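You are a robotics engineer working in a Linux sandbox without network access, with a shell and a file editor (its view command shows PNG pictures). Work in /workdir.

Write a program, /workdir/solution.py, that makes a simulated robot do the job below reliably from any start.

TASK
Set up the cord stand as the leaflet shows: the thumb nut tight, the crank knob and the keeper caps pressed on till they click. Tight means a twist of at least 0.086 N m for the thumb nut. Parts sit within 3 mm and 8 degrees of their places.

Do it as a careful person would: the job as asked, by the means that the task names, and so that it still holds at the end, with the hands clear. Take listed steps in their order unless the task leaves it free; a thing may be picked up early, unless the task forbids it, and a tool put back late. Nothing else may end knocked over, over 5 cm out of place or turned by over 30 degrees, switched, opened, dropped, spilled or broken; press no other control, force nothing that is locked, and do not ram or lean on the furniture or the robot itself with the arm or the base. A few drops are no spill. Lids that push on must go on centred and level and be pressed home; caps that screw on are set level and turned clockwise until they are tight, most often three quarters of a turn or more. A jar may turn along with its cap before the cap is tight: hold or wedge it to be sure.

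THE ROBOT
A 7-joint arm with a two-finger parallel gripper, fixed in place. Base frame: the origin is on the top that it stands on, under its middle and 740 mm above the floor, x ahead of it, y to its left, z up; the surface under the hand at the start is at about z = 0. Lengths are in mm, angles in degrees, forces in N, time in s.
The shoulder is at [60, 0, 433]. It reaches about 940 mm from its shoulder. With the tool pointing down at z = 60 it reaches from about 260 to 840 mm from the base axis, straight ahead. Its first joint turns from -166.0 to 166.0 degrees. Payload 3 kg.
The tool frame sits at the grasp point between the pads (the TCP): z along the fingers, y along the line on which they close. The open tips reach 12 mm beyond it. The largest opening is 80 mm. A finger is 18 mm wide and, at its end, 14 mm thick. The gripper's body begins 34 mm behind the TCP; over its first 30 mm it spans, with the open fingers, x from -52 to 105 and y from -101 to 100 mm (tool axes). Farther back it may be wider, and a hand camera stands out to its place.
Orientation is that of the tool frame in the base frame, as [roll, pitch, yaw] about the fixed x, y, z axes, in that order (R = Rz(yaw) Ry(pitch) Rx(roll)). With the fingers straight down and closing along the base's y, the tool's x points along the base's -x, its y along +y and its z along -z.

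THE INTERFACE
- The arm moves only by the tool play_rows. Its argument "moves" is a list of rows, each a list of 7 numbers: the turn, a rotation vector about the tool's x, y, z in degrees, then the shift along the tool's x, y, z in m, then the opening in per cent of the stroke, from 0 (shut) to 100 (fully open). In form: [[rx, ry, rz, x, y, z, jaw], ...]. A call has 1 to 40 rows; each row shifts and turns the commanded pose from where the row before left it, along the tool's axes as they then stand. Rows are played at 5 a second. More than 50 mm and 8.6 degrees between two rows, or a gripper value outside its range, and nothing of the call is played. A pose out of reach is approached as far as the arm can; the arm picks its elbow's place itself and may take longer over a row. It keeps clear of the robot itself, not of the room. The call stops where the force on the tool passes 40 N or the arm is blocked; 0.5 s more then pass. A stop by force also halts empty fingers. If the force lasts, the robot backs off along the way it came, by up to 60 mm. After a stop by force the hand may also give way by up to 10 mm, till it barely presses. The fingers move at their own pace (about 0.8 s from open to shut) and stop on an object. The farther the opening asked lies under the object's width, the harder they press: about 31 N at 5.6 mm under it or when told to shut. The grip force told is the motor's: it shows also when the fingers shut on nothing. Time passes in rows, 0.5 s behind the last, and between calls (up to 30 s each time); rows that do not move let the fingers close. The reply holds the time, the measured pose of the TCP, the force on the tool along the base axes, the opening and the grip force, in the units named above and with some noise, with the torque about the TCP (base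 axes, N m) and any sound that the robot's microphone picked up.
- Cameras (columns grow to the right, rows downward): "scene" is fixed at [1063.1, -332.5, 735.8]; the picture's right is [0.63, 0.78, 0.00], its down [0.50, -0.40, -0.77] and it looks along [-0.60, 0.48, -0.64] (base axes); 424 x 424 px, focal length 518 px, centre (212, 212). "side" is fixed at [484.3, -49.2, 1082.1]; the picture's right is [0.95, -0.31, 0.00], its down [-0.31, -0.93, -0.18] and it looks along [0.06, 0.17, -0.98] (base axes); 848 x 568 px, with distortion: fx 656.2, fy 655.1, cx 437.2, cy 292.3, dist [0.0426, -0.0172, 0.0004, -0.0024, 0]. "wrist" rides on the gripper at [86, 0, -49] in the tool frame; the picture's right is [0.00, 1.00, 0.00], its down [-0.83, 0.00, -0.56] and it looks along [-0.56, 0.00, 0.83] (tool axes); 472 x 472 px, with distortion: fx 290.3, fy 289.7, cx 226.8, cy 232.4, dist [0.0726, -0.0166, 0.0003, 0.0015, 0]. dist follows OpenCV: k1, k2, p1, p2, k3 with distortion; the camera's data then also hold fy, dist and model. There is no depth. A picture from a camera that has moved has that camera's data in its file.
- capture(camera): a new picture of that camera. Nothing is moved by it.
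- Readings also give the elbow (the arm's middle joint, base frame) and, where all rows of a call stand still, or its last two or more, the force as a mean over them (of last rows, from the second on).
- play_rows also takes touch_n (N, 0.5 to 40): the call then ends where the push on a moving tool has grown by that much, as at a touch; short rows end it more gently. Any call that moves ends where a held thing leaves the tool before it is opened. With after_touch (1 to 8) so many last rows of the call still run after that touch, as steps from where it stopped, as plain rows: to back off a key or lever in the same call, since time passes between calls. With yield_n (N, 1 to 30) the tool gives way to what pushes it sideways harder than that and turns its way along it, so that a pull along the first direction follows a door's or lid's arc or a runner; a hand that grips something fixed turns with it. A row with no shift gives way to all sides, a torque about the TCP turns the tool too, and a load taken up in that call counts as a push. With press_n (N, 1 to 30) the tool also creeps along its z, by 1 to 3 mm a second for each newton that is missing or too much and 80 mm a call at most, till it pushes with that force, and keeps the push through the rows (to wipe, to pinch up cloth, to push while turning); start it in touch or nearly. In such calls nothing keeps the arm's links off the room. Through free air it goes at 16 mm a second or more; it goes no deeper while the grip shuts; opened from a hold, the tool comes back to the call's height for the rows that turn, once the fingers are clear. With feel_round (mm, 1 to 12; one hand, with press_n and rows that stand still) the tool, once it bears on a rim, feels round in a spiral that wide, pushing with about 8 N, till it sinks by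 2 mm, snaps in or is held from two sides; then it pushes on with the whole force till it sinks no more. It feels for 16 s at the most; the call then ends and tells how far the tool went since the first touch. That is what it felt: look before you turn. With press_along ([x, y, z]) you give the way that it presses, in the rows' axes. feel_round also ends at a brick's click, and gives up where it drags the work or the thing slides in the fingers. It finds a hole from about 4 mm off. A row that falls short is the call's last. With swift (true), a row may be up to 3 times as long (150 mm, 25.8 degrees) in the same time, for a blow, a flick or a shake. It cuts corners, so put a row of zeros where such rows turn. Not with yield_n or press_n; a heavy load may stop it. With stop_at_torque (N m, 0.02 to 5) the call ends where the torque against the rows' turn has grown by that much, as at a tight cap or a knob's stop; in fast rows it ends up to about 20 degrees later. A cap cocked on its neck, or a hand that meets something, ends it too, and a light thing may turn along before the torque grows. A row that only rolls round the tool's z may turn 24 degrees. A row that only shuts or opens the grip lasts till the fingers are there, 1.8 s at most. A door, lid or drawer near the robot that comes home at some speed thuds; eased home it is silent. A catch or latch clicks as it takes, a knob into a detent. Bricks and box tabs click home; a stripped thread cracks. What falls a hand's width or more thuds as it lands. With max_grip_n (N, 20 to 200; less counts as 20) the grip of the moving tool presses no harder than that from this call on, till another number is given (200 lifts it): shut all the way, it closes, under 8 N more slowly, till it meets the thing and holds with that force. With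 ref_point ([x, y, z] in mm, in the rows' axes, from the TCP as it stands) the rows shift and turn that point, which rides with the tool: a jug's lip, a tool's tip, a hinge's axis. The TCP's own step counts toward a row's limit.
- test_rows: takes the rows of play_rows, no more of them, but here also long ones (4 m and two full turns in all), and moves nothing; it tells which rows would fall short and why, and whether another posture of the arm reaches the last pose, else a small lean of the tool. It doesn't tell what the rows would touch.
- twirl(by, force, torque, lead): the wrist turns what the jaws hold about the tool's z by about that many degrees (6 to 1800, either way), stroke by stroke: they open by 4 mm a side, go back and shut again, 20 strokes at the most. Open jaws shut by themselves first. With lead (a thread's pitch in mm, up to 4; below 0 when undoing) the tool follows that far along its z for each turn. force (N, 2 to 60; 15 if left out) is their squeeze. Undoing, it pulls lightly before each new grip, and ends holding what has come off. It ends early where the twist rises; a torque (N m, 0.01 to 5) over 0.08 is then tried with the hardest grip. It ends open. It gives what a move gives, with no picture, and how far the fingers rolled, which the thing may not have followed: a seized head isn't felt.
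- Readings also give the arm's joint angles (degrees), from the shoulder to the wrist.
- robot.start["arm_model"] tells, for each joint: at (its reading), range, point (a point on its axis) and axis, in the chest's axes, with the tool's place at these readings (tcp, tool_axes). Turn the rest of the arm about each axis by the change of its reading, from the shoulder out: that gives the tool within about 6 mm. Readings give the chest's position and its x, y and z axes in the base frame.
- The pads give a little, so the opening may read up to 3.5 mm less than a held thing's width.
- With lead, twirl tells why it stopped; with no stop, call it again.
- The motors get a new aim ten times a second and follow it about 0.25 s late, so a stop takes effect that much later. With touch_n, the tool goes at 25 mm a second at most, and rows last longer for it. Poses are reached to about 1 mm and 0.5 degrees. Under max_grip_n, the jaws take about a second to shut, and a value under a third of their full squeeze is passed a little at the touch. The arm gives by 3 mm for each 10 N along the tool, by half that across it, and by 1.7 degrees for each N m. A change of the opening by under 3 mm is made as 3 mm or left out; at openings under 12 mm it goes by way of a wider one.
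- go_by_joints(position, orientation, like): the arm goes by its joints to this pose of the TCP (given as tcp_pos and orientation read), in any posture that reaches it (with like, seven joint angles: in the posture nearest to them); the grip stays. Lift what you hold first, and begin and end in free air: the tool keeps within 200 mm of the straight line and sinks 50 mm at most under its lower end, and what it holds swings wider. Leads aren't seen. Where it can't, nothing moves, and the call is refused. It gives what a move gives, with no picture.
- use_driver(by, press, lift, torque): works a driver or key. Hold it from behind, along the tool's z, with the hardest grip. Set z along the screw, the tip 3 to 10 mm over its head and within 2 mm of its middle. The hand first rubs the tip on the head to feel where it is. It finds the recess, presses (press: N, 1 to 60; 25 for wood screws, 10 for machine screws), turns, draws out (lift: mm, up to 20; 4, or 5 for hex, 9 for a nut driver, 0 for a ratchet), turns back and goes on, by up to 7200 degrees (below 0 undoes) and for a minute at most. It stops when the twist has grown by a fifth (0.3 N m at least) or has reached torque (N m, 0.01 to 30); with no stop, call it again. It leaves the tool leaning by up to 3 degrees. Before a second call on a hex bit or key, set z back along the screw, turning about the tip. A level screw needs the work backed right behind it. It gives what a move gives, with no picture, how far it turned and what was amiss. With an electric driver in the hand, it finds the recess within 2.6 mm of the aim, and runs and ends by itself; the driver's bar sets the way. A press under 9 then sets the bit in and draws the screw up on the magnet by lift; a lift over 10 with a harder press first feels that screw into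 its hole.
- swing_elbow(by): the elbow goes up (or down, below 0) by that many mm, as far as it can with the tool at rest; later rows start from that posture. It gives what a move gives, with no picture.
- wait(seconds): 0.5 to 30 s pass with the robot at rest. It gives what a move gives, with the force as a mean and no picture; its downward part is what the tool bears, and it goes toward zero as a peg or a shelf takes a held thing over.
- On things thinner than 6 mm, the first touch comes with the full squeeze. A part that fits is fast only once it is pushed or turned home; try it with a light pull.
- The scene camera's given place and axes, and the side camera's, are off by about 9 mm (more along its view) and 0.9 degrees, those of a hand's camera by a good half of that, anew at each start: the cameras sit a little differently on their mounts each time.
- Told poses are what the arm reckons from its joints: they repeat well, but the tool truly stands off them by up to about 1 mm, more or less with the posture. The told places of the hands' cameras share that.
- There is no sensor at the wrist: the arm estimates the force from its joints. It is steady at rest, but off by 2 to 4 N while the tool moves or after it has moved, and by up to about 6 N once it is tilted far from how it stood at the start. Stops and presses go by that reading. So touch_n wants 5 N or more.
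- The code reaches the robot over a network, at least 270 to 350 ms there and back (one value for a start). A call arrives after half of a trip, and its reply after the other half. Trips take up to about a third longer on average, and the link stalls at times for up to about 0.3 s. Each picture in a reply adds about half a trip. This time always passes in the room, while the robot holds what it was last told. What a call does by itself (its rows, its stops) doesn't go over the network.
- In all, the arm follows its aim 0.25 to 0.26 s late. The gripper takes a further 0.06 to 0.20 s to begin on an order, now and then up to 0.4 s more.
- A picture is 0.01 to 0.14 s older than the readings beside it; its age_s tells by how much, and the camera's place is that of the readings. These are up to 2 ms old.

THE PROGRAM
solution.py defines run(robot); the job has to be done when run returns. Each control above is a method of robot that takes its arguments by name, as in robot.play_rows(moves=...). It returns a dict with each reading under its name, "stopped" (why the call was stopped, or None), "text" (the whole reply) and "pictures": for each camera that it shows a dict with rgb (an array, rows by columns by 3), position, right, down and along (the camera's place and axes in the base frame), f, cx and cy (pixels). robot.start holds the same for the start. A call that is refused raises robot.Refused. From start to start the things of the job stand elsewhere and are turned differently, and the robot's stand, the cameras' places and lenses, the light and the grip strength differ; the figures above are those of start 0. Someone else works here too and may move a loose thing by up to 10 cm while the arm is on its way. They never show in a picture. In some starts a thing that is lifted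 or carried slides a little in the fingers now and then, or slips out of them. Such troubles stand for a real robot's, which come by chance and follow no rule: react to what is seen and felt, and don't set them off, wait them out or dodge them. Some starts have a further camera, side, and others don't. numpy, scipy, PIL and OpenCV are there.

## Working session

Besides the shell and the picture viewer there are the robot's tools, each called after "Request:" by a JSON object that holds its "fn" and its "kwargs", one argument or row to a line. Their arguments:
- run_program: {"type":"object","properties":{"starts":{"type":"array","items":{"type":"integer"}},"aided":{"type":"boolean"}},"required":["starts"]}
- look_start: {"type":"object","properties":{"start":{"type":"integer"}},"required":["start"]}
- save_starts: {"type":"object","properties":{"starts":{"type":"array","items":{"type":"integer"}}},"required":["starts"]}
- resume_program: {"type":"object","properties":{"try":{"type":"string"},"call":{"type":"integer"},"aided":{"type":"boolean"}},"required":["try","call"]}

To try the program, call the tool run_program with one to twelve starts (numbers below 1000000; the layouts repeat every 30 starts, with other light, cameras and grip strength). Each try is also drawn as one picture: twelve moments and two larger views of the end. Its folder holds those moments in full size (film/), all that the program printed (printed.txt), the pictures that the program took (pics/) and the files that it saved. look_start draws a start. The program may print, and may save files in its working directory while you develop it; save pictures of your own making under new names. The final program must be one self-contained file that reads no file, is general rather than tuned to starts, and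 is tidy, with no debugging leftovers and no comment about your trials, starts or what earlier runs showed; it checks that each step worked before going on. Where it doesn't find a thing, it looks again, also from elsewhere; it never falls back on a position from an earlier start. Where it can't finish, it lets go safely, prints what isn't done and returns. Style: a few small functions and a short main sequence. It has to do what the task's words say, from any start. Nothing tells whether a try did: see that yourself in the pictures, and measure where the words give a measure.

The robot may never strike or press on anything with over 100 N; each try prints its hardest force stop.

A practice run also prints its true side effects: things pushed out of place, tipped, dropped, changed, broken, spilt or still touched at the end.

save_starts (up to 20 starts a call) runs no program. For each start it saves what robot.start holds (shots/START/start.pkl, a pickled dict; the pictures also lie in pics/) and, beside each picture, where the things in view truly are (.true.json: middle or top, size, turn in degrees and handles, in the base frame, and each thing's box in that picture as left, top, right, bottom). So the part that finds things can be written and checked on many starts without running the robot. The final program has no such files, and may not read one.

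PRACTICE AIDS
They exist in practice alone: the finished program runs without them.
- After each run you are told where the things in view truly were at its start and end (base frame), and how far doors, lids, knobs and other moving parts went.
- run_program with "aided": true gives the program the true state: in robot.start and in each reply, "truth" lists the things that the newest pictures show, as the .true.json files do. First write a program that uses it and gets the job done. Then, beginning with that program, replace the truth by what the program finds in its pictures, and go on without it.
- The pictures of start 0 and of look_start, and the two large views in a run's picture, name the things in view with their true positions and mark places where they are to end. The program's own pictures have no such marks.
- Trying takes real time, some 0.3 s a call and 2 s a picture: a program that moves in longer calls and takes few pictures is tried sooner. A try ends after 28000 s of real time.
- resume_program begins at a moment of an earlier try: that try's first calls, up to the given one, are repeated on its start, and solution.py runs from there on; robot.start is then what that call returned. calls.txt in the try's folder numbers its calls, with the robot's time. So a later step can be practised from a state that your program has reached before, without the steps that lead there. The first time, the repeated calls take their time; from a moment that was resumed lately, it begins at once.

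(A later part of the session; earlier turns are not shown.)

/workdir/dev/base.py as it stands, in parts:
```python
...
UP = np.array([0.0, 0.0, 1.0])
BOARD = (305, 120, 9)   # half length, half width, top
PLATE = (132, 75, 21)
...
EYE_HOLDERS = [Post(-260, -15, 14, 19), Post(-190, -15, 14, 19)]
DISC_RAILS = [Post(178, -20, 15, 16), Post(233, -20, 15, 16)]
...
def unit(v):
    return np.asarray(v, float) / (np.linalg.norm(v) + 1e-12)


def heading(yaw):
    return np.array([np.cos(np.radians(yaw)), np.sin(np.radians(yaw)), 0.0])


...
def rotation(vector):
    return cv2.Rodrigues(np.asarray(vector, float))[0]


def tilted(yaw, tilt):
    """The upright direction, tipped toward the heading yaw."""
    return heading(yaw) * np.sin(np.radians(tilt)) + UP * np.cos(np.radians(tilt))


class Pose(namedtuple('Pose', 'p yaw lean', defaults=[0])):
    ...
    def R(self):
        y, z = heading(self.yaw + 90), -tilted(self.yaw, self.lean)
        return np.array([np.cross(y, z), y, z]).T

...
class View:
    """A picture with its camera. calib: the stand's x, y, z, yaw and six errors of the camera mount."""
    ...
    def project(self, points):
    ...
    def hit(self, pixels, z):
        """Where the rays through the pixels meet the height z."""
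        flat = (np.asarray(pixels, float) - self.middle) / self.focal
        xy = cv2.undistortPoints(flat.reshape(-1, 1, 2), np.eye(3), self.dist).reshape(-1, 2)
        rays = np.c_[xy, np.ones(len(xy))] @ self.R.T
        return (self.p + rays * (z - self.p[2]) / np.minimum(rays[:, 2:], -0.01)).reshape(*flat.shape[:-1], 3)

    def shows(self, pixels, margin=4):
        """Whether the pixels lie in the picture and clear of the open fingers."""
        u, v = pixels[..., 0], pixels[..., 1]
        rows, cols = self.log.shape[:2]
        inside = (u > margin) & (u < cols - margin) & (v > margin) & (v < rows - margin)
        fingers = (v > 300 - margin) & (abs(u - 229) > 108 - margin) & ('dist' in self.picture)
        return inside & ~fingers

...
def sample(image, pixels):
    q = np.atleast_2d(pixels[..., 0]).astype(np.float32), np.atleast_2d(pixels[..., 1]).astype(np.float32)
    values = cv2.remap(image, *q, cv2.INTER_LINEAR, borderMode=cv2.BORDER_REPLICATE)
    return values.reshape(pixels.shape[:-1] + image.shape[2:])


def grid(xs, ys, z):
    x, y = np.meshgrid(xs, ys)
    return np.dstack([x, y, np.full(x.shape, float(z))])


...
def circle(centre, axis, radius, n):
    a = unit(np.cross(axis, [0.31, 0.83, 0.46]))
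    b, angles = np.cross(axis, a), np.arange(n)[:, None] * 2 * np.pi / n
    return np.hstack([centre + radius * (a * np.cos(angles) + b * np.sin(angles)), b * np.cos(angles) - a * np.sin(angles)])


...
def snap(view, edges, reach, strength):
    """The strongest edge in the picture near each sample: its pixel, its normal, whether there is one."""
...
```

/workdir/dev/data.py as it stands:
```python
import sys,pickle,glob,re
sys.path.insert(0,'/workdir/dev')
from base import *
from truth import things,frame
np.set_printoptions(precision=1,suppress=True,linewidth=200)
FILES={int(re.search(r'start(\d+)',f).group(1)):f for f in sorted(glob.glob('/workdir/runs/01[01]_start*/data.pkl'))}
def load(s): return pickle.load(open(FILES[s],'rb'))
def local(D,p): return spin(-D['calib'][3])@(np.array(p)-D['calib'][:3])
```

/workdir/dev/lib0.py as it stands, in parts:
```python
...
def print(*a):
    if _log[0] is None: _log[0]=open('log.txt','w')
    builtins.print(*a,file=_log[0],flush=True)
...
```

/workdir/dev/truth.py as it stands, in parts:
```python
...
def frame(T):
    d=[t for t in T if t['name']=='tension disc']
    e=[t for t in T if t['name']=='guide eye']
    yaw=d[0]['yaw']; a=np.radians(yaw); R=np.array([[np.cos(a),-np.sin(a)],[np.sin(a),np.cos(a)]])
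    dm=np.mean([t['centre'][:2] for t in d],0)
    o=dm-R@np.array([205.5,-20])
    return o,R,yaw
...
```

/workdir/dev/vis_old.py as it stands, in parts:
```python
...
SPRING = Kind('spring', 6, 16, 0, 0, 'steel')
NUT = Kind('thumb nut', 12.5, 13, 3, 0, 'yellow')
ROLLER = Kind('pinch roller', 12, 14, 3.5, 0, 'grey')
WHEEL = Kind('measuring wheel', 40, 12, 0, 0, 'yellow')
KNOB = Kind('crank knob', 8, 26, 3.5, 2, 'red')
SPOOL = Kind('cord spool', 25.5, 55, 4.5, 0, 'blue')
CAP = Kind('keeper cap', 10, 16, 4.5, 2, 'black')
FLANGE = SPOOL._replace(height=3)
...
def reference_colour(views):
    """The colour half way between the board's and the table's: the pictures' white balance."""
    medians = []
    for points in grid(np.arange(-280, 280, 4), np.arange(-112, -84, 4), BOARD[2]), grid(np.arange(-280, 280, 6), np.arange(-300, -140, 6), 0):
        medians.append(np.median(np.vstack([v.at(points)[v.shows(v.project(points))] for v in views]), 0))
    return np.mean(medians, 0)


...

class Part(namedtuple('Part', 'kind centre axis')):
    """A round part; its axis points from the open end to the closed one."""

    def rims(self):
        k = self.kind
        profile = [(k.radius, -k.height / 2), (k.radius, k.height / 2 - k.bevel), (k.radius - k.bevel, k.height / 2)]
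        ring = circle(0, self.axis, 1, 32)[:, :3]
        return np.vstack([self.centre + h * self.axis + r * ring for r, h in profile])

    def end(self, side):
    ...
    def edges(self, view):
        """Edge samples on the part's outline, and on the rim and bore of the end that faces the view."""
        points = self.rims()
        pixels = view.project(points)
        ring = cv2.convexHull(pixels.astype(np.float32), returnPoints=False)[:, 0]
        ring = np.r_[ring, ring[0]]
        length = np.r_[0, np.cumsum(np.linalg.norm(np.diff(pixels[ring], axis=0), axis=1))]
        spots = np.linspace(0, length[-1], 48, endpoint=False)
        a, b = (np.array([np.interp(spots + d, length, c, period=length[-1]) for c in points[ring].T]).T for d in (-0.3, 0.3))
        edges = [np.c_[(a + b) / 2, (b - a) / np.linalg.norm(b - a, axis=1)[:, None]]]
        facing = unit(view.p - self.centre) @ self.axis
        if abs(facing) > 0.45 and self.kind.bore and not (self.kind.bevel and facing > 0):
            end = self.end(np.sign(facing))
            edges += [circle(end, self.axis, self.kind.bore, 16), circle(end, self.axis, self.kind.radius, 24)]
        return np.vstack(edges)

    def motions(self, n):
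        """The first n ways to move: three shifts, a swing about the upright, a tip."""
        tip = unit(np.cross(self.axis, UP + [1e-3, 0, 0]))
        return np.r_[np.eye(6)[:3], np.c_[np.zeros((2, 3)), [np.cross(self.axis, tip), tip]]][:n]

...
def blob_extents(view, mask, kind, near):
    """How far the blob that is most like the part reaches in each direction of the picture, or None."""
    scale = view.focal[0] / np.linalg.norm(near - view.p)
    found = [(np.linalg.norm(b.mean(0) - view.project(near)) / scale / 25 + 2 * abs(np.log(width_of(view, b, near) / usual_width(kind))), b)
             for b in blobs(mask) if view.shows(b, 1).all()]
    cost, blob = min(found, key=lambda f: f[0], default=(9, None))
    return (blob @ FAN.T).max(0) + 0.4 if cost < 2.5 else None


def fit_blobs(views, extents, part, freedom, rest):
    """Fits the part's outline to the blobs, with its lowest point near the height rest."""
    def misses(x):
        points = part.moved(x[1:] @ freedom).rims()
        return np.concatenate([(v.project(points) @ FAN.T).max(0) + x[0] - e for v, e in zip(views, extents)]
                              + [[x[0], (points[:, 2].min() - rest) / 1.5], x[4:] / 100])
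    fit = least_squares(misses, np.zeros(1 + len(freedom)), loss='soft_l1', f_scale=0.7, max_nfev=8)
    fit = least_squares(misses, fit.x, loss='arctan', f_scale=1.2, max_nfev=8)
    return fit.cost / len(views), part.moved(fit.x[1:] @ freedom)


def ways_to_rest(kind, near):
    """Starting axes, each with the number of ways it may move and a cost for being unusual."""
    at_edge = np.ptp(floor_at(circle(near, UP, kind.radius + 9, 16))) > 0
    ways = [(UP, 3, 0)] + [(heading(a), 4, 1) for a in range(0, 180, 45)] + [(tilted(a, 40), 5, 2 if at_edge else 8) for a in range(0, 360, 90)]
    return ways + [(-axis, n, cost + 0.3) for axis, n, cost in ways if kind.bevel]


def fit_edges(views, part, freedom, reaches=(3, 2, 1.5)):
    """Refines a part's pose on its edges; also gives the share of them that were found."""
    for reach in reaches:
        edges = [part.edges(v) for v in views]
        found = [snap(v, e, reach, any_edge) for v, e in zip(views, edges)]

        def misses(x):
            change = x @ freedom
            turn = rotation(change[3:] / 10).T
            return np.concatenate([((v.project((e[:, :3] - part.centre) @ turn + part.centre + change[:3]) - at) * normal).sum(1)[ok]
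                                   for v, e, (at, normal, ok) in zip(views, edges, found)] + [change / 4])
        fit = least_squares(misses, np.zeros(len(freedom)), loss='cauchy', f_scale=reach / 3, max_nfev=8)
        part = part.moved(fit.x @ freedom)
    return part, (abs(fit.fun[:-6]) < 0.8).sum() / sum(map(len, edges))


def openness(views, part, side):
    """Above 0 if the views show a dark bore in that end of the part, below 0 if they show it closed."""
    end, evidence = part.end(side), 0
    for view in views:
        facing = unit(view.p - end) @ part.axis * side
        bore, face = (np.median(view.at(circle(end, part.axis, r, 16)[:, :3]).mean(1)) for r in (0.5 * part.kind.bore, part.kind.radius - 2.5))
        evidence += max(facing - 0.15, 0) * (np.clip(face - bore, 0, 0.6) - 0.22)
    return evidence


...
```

```bash
cd /workdir/dev && cat > vis.py <<'EOF'
from arm import *

# ---------------------------------------------------------------- the parts

# A round part. bevel: at its closed end, 0 if it has none; slab: how much of it, from the top, has its
# colour; looks: its usual width in a picture; gap: its width between the fingers; grip: the grasp point,
# above its middle. The guide eye is described by its ring, the wheel by its disc.
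Kind = namedtuple('Kind', 'name colour radius height bore bevel slab looks gap grip')
EYE = Kind('guide eye', 'pink', 9, 8, 4.5, 0, 8, 16, 8, 6)
DISC = Kind('tension disc', 'steel', 15, 6, 3.5, 0, 1, 30, 30, 9.5)
SPRING = Kind('spring', 'steel', 6, 16, 0, 0, 16, 14.5, 12, 5.5)
NUT = Kind('thumb nut', 'yellow', 12.5, 13, 3, 0, 13, 25, 25, 7)
ROLLER = Kind('pinch roller', 'grey', 12, 14, 3.5, 0, 14, 26.5, 24, 6.5)
WHEEL = Kind('measuring wheel', 'yellow', 40, 12, 0, 0, 12, 80, 24, 19.5)
KNOB = Kind('crank knob', 'red', 8, 26, 3.5, 2, 26, 22, 16, 7)
SPOOL = Kind('cord spool', 'blue', 25.5, 55, 4.5, 0, 3, 48, 51, 24)
CAP = Kind('keeper cap', 'black', 10, 16, 4.5, 2, 16, 21.5, 20, 5.5)
SHADES = {CAP: -0.9, ROLLER: -0.15, SPRING: -0.1, DISC: 0.2}   # tell the colourless parts apart
CRANK_RADIUS, CRANK_HEIGHT = 28, 12
FAN = np.array([heading(a)[:2] for a in range(0, 360, 12)])


def floor_at(p, margin=0):
    x, y = abs(p[..., 0]) - margin, abs(p[..., 1]) - margin
    return np.maximum(*[top * ((x < hx) & (y < hy)) for hx, hy, top in (BOARD, PLATE)])


def support(kind, p):
    """The height at which a part of this kind rests there: in a holder, or on the bare floor."""
    holders, height = {EYE: (EYE_HOLDERS, 38), DISC: (DISC_RAILS, 16)}.get(kind, ([], 0))
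    return height if any(np.hypot(p[0] - h.x, p[1] - h.y) < 15 for h in holders) else floor_at(p)


def half_height(kind, tilt):
    return kind.radius * abs(np.sin(np.radians(tilt))) + kind.height / 2 * abs(np.cos(np.radians(tilt)))


class Part(namedtuple('Part', 'kind centre axis')):
    """A round part; its axis points from the open end to the closed one."""

    def rims(self):
        k = self.kind
        profile = [(k.radius, k.slab), (k.radius, k.bevel), (k.radius - k.bevel, 0)]
        ring = circle(0, self.axis, 1, 32)[:, :3]
        return np.vstack([self.end(1) - depth * self.axis + radius * ring for radius, depth in profile])

    def end(self, side):
        return self.centre + side * self.axis * self.kind.height / 2

    def edges(self, view):
        """Edge samples on the part's outline, and on the rim and bore of the end that faces the view."""
        points = self.rims()
        pixels = view.project(points)
        ring = cv2.convexHull(pixels.astype(np.float32), returnPoints=False)[:, 0]
        ring = np.r_[ring, ring[0]]
        length = np.r_[0, np.cumsum(np.linalg.norm(np.diff(pixels[ring], axis=0), axis=1))]
        spots = np.linspace(0, length[-1], 48, endpoint=False)
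        a, b = (np.array([np.interp(spots + d, length, c, period=length[-1]) for c in points[ring].T]).T for d in (-0.3, 0.3))
        edges = [np.c_[(a + b) / 2, (b - a) / np.linalg.norm(b - a, axis=1)[:, None]]]
        facing = unit(view.p - self.centre) @ self.axis
        if abs(facing) > 0.45 and self.kind.bore and not (self.kind.bevel and facing > 0):
            end = self.end(np.sign(facing))
            edges += [circle(end, self.axis, self.kind.bore, 16), circle(end, self.axis, self.kind.radius, 24)]
        return np.vstack(edges)

    def motions(self, n):
        """The first n ways to move: three shifts, a swing about the upright, a tip."""
        tip = unit(np.cross(self.axis, UP + [1e-3, 0, 0]))
        return np.r_[np.eye(6)[:3], np.c_[np.zeros((2, 3)), [np.cross(self.axis, tip), tip]]][:n]

    def moved(self, change):
        return self._replace(centre=self.centre + change[:3], axis=rotation(change[3:] / 10) @ self.axis)

    def cover(self, view):
        """The share of the part's outline that the view shows filled with its colour."""
        inside = np.zeros(view.log.shape[:2], np.uint8)
        cv2.fillConvexPoly(inside, cv2.convexHull(np.int32(view.project(self.rims()).round())), 1)
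        return view.masks[self.kind.colour][inside > 0].sum() / max(inside.sum(), 1)

    @property
    def tilt(self):
        return np.degrees(np.arccos(np.clip(self.axis[2], -1, 1)))


def reference_colour(views):
    """The colour half way between the board's and the table's: the pictures' white balance."""
    patches = grid(range(-280, 280, 4), range(-112, -84, 4), BOARD[2]), grid(range(-280, 280, 6), range(-300, -140, 6), 0)
    return np.mean([np.median(np.vstack([v.at(patch)[v.shows(v.project(patch))] for v in views]), 0) for patch in patches], 0)


def morph(mask, how, size):
    return cv2.morphologyEx(np.uint8(mask), how, cv2.getStructuringElement(cv2.MORPH_ELLIPSE, (size, size))) > 0


def colour_masks(view, balance):
    """The pixels of each colour. 'bare' are table, board and plate; 'shade' is the brightness against those."""
    r, light, b = np.moveaxis(np.float32(view.log - balance), -1, 0)
    red, blue = r - light, b - light
    pale = blue + 0.36 * red
    bare = (abs(pale) < 0.11) & (abs(red) < 0.33)
    shade = light - cv2.blur(light * bare, (61, 61)) / (cv2.blur(np.float32(bare), (61, 61)) + 1e-3)
    grey, dull = (pale > 0.125) & (red < 0.19) & (blue < 0.45), (red < 0.4) & (blue < 0.45)
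    masks = {'grey': morph(grey | dull & (shade < -0.8), cv2.MORPH_OPEN, 5),
             'black': morph(grey & (shade < 0.15) | dull & (shade < -0.62), cv2.MORPH_OPEN, 7),
             'steel': morph(grey, cv2.MORPH_CLOSE, 5),
             'yellow': (pale < -0.17) & (shade > -1) | (pale < -0.4),
             'red': (red > 0.55) & (pale > 0.1),
             'blue': morph(blue > 0.44, cv2.MORPH_OPEN, 9),
             'pink': (pale > 0.16) & (red > 0.12) & (red < 0.5)}
    masks = {name: morph(mask, cv2.MORPH_CLOSE, 3) for name, mask in masks.items()}
    return masks | {'bare': bare, 'green': bare & (red < -0.08), 'shade': shade}


def blobs(view, mask):
    contours = cv2.findContours(np.uint8(mask), cv2.RETR_EXTERNAL, cv2.CHAIN_APPROX_NONE)[0]
    return [c[:, 0] for c in contours if len(c) > 11 and view.shows(c[:, 0], 1).all()]


def oddness(view, blob, kind, point):
    """How much the blob's size differs from what a part of this kind shows at that point."""
    depth = (point - view.p) @ view.R[:, 2]
    area = (cv2.contourArea(cv2.convexHull(blob)) + len(blob) / 2) * depth / np.linalg.norm(point - view.p)
    return abs(np.log(2 * np.sqrt(area / np.pi) * depth / view.focal[0] / kind.looks))


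def sightings(view):
    """Blobs that may be loose parts, as (doubt, part); the parts are taken to be upright."""
    masks = view.masks
    families = [(masks['grey'] | masks['steel'], SHADES), (masks['yellow'], [NUT, WHEEL])]
    for mask, kinds in families + [(masks[kind.colour], [kind]) for kind in (EYE, KNOB, SPOOL)]:
        for blob in blobs(view, mask):
            middle, guesses = (blob.min(0) + blob.max(0)) / 2, []
            shade = np.median(sample(masks['shade'], middle + 0.6 * (blob - middle)))
            for kind in kinds:
                rise = kind.height - kind.slab / 2
                point = view.hit(middle, rise + support(kind, view.hit(middle, rise + 9)))
                doubt = 10 * oddness(view, blob, kind, point) + 3 * abs(shade - SHADES.get(kind, shade))
                guesses.append((doubt, Part(kind, point - (rise - kind.height / 2) * UP, UP)))
            doubt, part = min(guesses, key=lambda g: g[0])
            around = sample(np.float32(masks['bare']), middle + 1.7 * (blob - middle)).mean()
            distance = np.linalg.norm(part.centre - view.p)
            if doubt < 4.5 and distance < 450 and (around > 0.4 or part.kind is SPOOL):
                yield doubt + distance / 100 - 2 * around, part


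def blob_extents(view, kind, near):
    """How far the blob that is most like the part reaches in each direction of the picture, or None."""
    scale = view.focal[0] / np.linalg.norm(near - view.p)
    found = [(np.linalg.norm(b.mean(0) - view.project(near)) / scale / 25 + 2 * oddness(view, b, kind, near), b)
             for b in blobs(view, view.masks[kind.colour])]
    cost, blob = min(found, key=lambda f: f[0], default=(9, None))
    return (blob @ FAN.T).max(0) + 0.4 if cost < 2.5 else None


def fit_blobs(views, extents, start, freedom, rest):
    """Fits the part's outline to the blobs, with its lowest point near the height rest."""
    def misses(x):
        part = start.moved(x[1:] @ freedom)
        points, lowest = part.rims(), part.centre[2] - half_height(part.kind, part.tilt)
        return np.concatenate([(v.project(points) @ FAN.T).max(0) + x[0] - e for v, e in zip(views, extents)]
                              + [[x[0], (lowest - rest) / 1.5], x[4:] / 100])
    fit = least_squares(misses, np.zeros(1 + len(freedom)), loss='soft_l1', f_scale=0.7, max_nfev=10)
    fit = least_squares(misses, fit.x, loss='arctan', f_scale=1.2, max_nfev=8)
    return fit.cost / len(views), start.moved(fit.x[1:] @ freedom)


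def fit_edges(views, part, freedom):
    """Refines a part's pose on its edges; also gives the share of them that were found."""
    for reach in 3, 2, 1.5:
        edges = [part.edges(v) for v in views]
        found = [snap(v, e, reach, any_edge) for v, e in zip(views, edges)]

        def misses(x):
            change = x @ freedom
            points = [(e[:, :3] - part.centre) @ rotation(change[3:] / 10).T + part.centre + change[:3] for e in edges]
            return np.concatenate([((v.project(p) - at) * normal).sum(1)[ok]
                                   for v, p, (at, normal, ok) in zip(views, points, found)] + [change / 4])
        fit = least_squares(misses, np.zeros(len(freedom)), loss='cauchy', f_scale=reach / 3, max_nfev=8)
        part = part.moved(fit.x @ freedom)
    return part, (abs(fit.fun[:-6]) < 0.8).sum() / sum(map(len, edges))


def openness(views, part, side):
    """Above 0 if the views show a dark bore in that end of the part, below 0 if they show it closed."""
    end, evidence = part.end(side), 0
    for view in views:
        facing = unit(view.p - end) @ part.axis * side
        bore, face = (np.median(view.at(circle(end, part.axis, r, 16)[:, :3]).mean(1))
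                      for r in (0.5 * part.kind.bore, part.kind.radius - 2.5))
        evidence += max(facing - 0.15, 0) * (np.clip(face - bore, 0, 0.6) - 0.22)
    return evidence


def ways_to_rest(kind, near):
    """Starting axes, each with the number of ways it may move and a cost for being unusual."""
    at_edge = np.ptp(floor_at(circle(near, UP, kind.radius + 9, 16))) > 0
    ways = [(UP, 3, 0)] + [(heading(a), 4, 1) for a in range(0, 180, 45)]
    ways += [(tilted(a, 30), 5, 2 if at_edge else 8) for a in range(0, 360, 90)]
    return ways + [(-axis, n, cost + 0.3) for axis, n, cost in ways if kind.bevel]


def hypotheses(views, kind, near):
    """The poses in which the views may show the part, as (cost, share of edges found, part), best first."""
    top = near + (kind.height - kind.slab) / 2 * UP
    seen = [(v, e) for v in views for e in [blob_extents(v, kind, top)] if e is not None]
    if len(seen) < 2:
        return []
    views, extents = zip(*seen)
    fits, found = [], []
    for axis, n, cost in ways_to_rest(kind, near):
        start = Part(kind, near, axis)
        rest = support(kind, near) if n < 5 else floor_at(near, -kind.radius)
        misfit, part = fit_blobs(views, extents, start, start.motions(n), rest)
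        fits.append((cost + misfit, misfit, n, part))
    for cost, misfit, n, part in sorted(fits, key=lambda f: f[0]):
        alike = [part.axis @ other.axis for _, _, other, _ in found]
        if len(found) < 5 and all((a if kind.bevel else abs(a)) < 0.98 for a in alike):
            part, share = fit_edges(views, part, part.motions(n)) if kind is not SPRING else (part, 0.7)
            wrong_end = openness(views, part, 1) - openness(views, part, -1) if kind.bevel else 0
            found.append((cost - 0.5 * misfit - 20 * share + 12 * wrong_end, share, part, misfit))
    return sorted(found, key=lambda f: f[0])


def crank_angle(views, wheel):
    """The heading from the wheel's middle to its crank pin, which is grey where the wheel is yellow."""
    angles = np.arange(0, 360, 0.5)
    tips = wheel.end(1) + CRANK_HEIGHT * wheel.axis + CRANK_RADIUS * np.array([heading(a) for a in angles])
    greyness = [v.at(tips, cv2.GaussianBlur(v.log[..., 2] - v.log[..., 0], (0, 0), 2)) for v in views]
    greyness = np.array([g - np.percentile(g, 30) for g in greyness])
    return angles[np.argmax(greyness.min(0) + 0.2 * greyness.sum(0))]
EOF
cat > t_sight.py <<'EOF'
from data import *
from vis import *
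import collections
ST=collections.defaultdict(list); FP=[]
for s in sorted(FILES):
    D=load(s); V=[View(p,D['calib']) for p in D['cal']+D['survey']]
    bal=reference_colour(V)
    for v in V: v.masks=colour_masks(v,bal)
    S=[x for v in V for x in sightings(v)]
    T=[(t['name'].split()[-1],local(D,t['centre'])) for t in D['truth'] if t['name'].split()[-1] in('spool','knob','cap','wheel','roller','spring','nut','eye','disc')]
    used=set(); line_=[]
    for k,p in T:
        m=[i for i,(d,x) in enumerate(S) if np.linalg.norm((x.centre-p)[:2])<(30 if k=='spool' else 14)]
        used|=set(m); ok=[i for i in m if S[i][1].kind.name.endswith(k)]; line_.append(f'{k}{len(ok)}'+''.join('!'+S[i][1].kind.name.split()[-1][:2]+f'{S[i][0]:.0f}' for i in m if i not in ok))
        if not ok: print('  MISS',s,k,p)
        else: i=min(ok,key=lambda i:S[i][0]); ST[k].append((S[i][0],np.linalg.norm((S[i][1].centre-p)[:2])))
    fp=[x for i,x in enumerate(S) if i not in used and not(abs(x[1].centre[0])<140 and abs(x[1].centre[1])<85)]
    print(s,' '.join(sorted(line_)),'| FP',len(fp)); FP+=[(s,*x) for x in fp]
np.set_printoptions(precision=1)
for k,x in ST.items(): print(k,*[np.percentile(np.array(x)[:,j],[0,50,100]) for j in(0,1)])
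for s,d,x in FP:
    if -385<x.centre[1]<165: print(s,x.kind.name.split()[-1],x.centre[:2].round(),f'{d:.1f}',end=' ; ')
EOF
time python3 t_sight.py
```

```text
  MISS 0 disc [177.6 -20.8  18. ]
0 cap2 cap2 cap5 disc0!ro2 disc1!ro3 eye1 eye2 knob3 nut4 roller2 spool1 spool2 spring2 wheel2 | FP 11
  MISS 3 spool [ 15.9 129.6  34.6]
3 cap3 cap3 cap4 disc3!ro3 disc3!ro4 eye1 eye1 knob3 nut5 roller2 spool0 spool2 spring2 wheel3 | FP 10
5 cap2 cap4 cap4 disc3!ro3 disc4!ro3!ro3 eye1 eye1 knob3 nut5 roller2!ca5 spool2 spool5 spring2 wheel3 | FP 5
7 cap2 cap2 cap7 disc2!ro5!ro2 disc3!ro3!ro4 eye1 eye1 knob1!ey2 nut6 roller3 spool2 spool2 spring1 wheel3 | FP 7
9 cap2 cap2 cap5 disc1!ro3!ro4!ro4 disc2!ro5!ro3 eye1 eye1 knob2!ey5 nut6 roller2 spool1 spool2 spring2 wheel2 | FP 6
10 cap2 cap3 cap4 disc2!ro3 disc3 eye1 eye1 knob2 nut4 roller2 spool2 spool2 spring2 wheel3 | FP 7
  MISS 11 spool [-304.   141.1   35. ]
11 cap2 cap3 cap5 disc2!ro4!ro1 disc3!ro3!ro3 eye1 eye1 knob3!ey4 nut4 roller3 spool0 spool1 spring2 wheel3 | FP 9
12 cap2 cap4 cap7 disc2 disc2!ro3 eye1 eye1 knob2 nut7!ro1 roller2 spool1 spool2 spring2 wheel3 | FP 7
  MISS 17 disc [178.3 -21.3  19.7]
17 cap2 cap3 cap5 disc0!ro1 disc1!ro3 eye1 eye2 knob4 nut6 roller2 spool1 spool2 spring2 wheel2 | FP 10
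  MISS 18 eye [-259.3  -13.9   33.9]
18 cap2 cap3 cap7 disc3 disc3 eye0 eye1 knob2 nut8 roller2 spool2 spool2 spring3 wheel3 | FP 9
19 cap1 cap2 cap5 disc1!ro2 disc1!ro3 eye1 eye2 knob5 nut2 roller2 spool1 spool3 spring2 wheel2 | FP 10
23 cap2 cap2 cap3 disc1!ro2 disc1!ro3 eye1 eye2 knob3 nut2 roller4!ca4 spool1 spool3 spring3 wheel2 | FP 8
27 cap2 cap2 cap2 disc1!ro2!ro3 disc2!ro3 eye1 eye2 knob2 nut5 roller2!ca4 spool1 spool3 spring2 wheel2 | FP 11
29 cap3 cap4 cap4 disc1 disc1!ro2 eye1 eye1 knob2!ey3 nut5 roller3 spool1 spool1 spring2 wheel2 | FP 14
spool [0.8 1.3 5.2] [ 0.3  2.5 10.2]
eye [0.2 0.8 1.7] [0.3 1.7 3.4]
disc [0.7 1.2 2.8] [0.1 1.5 8.7]
spring [1.1 1.7 4.5] [0.3 1.4 3.6]
wheel [0.8 1.  1.5] [3.3 4.3 5.8]
roller [0.9 1.5 3.1] [0.6 1.2 2.9]
nut [0.9 1.3 1.9] [0.4 2.  3.1]
knob [0.7 1.2 1.8] [0.8 2.7 8.2]
cap [0.6 1.3 3.2] [0.1 1.7 3.7]
0 spring [-113. -102.] 1.8 ; 0 spring [-180.  -76.] 3.3 ; 0 spring [-181.   32.] 3.4 ; 0 eye [-246.  -29.] 2.7 ; 0 spring [-172.  -48.] 5.8 ; 0 eye [-258.  -45.] 3.6 ; 0 eye [-175.  -46.] 3.8 ; 0 spring [-143.  -11.] 3.4 ; 0 eye [-327.    5.] 4.2 ; 0 eye [-226.    1.] 2.7 ; 3 spring [-126.  117.] 3.8 ; 3 spring [-162.   68.] 3.9 ; 3 spring [  43. -106.] 5.6 ; 3 disc [195. -24.] 3.3 ; 3 spring [153.   8.] 3.3 ; 3 spring [-90. -85.] 3.7 ; 3 spring [-157.   77.] 4.4 ; 3 spring [-159.  -33.] 4.8 ; 3 eye [-230.   -9.] 1.9 ; 3 spool [-547. -211.] 4.7 ; 5 spring [-119.  109.] 3.1 ; 5 spring [-161.   71.] 3.7 ; 5 spring [146.  -5.] 3.5 ; 5 spring [-98. -95.] 2.4 ; 5 eye [-226.   -6.] 1.7 ; 7 spring [-128.  115.] 2.2 ; 7 disc [194. -24.] 3.3 ; 7 spring [149.   6.] 4.2 ; 7 eye [-322.   -9.] 3.3 ; 7 eye [-228.  -10.] 1.9 ; 7 knob [302. -92.] 1.9 ; 7 knob [ 304. -102.] 3.1 ; 9 spring [151.  67.] 2.7 ; 9 spring [-161.   76.] 3.9 ; 9 roller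 [-192.  -90.] 3.3 ; 9 spring [-104. -102.] 1.9 ; 9 eye [-224.   -3.] 1.7 ; 9 spring [ 248. -126.] 5.4 ; 10 spring [-140.    9.] 4.2 ; 10 spring [-158.   63.] 2.6 ; 10 spring [155.  14.] 4.5 ; 10 spring [-157.   66.] 5.2 ; 10 eye [-326.  -13.] 3.7 ; 10 eye [-229.  -13.] 2.0 ; 10 spring [-159.   21.] 2.4 ; 11 spring [-127.  111.] 1.7 ; 11 spring [-162.   67.] 1.8 ; 11 roller [192. -24.] 3.4 ; 11 spring [148.   3.] 3.0 ; 11 spring [-93. -91.] 4.1 ; 11 spring [-156.   77.] 5.0 ; 11 eye [-326.   -7.] 3.5 ; 11 eye [-229.   -9.] 1.8 ; 11 spool [-559. -210.] 5.3 ; 12 spring [-134.  112.] 2.3 ; 12 spring [-169.   68.] 1.9 ; 12 spring [155.   4.] 3.1 ; 12 spring [-90. -86.] 4.4 ; 12 eye [-326.  -10.] 4.1 ; 12 eye [-230.  -11.] 2.0 ; 12 eye [ 248. -182.] 5.7 ; 17 spring [-112.  -98.] 2.8 ; 17 spring [105.  86.] 2.8 ; 17 spring [-179.  -75.] 4.3 ; 17 eye [-245.  -29.] 2.4 ; 17 spring [-257.  -53.] 5.1 ; 17 eye [-258.  -49.] 3.9 ; 17 eye [-176.  -51.] 4.7 ; 17 eye [ 244. -125.] 4.0 ; 17 eye [-288.    3.] 3.4 ; 18 spring [-129.  116.] 3.5 ; 18 spring [156.   5.] 2.3 ; 18 eye [-275.  -12.] 0.9 ; 18 spring [-158.   75.] 4.8 ; 18 eye [-326.   -9.] 4.0 ; 18 eye [-231.  -10.] 1.9 ; 18 knob [ 271. -115.] 3.7 ; 18 nut [ 370. -320.] 5.8 ; 18 spool [-556. -208.] 4.9 ; 19 spring [-109. -102.] 2.6 ; 19 eye [ 234. -111.] 3.5 ; 19 spring [102.  86.] 3.8 ; 19 spring [-187.  -80.] 3.1 ; 19 eye [-246.  -30.] 2.4 ; 19 eye [-258.  -48.] 3.7 ; 19 eye [-176.  -49.] 4.0 ; 19 spring [-146.  -18.] 3.9 ; 19 eye [-327.    1.] 4.2 ; 19 eye [-227.   -2.] 2.4 ; 23 spring [-113. -102.] 3.3 ; 23 spring [100.  89.] 3.4 ; 23 spring [-182.  -72.] 4.7 ; 23 eye [-248.  -28.] 2.6 ; 23 spring [-177.  -52.] 5.7 ; 23 eye [-261.  -49.] 3.6 ; 23 eye [-179.  -49.] 3.9 ; 23 eye [-290.    6.] 3.7 ; 27 spring [146. -12.] 3.2 ;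 27 spring [-115. -103.] 2.2 ; 27 spring [-178.   -1.] 3.7 ; 27 spring [106.  88.] 3.8 ; 27 spring [-182.  -69.] 4.0 ; 27 spring [-180.   38.] 4.4 ; 27 eye [-245.  -25.] 2.5 ; 27 eye [-263.  -46.] 3.3 ; 27 eye [-181.  -46.] 3.7 ; 27 eye [ 344. -102.] 4.7 ; 27 eye [-292.   19.] 4.7 ; 29 eye [-277.   -9.] 2.8 ; 29 spring [-106. -103.] 1.5 ; 29 knob [ 227. -172.] 4.9 ; 29 spring [95. 87.] 2.6 ; 29 spring [-181.  -83.] 4.0 ; 29 eye [-246.  -30.] 5.1 ; 29 roller [-155.  -57.] 3.7 ; 29 roller [-140.    8.] 5.1 ; 29 eye [-252.  -50.] 3.9 ; 29 eye [-169.  -51.] 4.4 ; 29 spring [-48.  92.] 2.2 ; 29 eye [-185.   -1.] 2.2 ; 29 eye [-267.   -1.] 2.8 ; 
real	0m4.643s
user	0m4.194s
sys	0m0.620s
```

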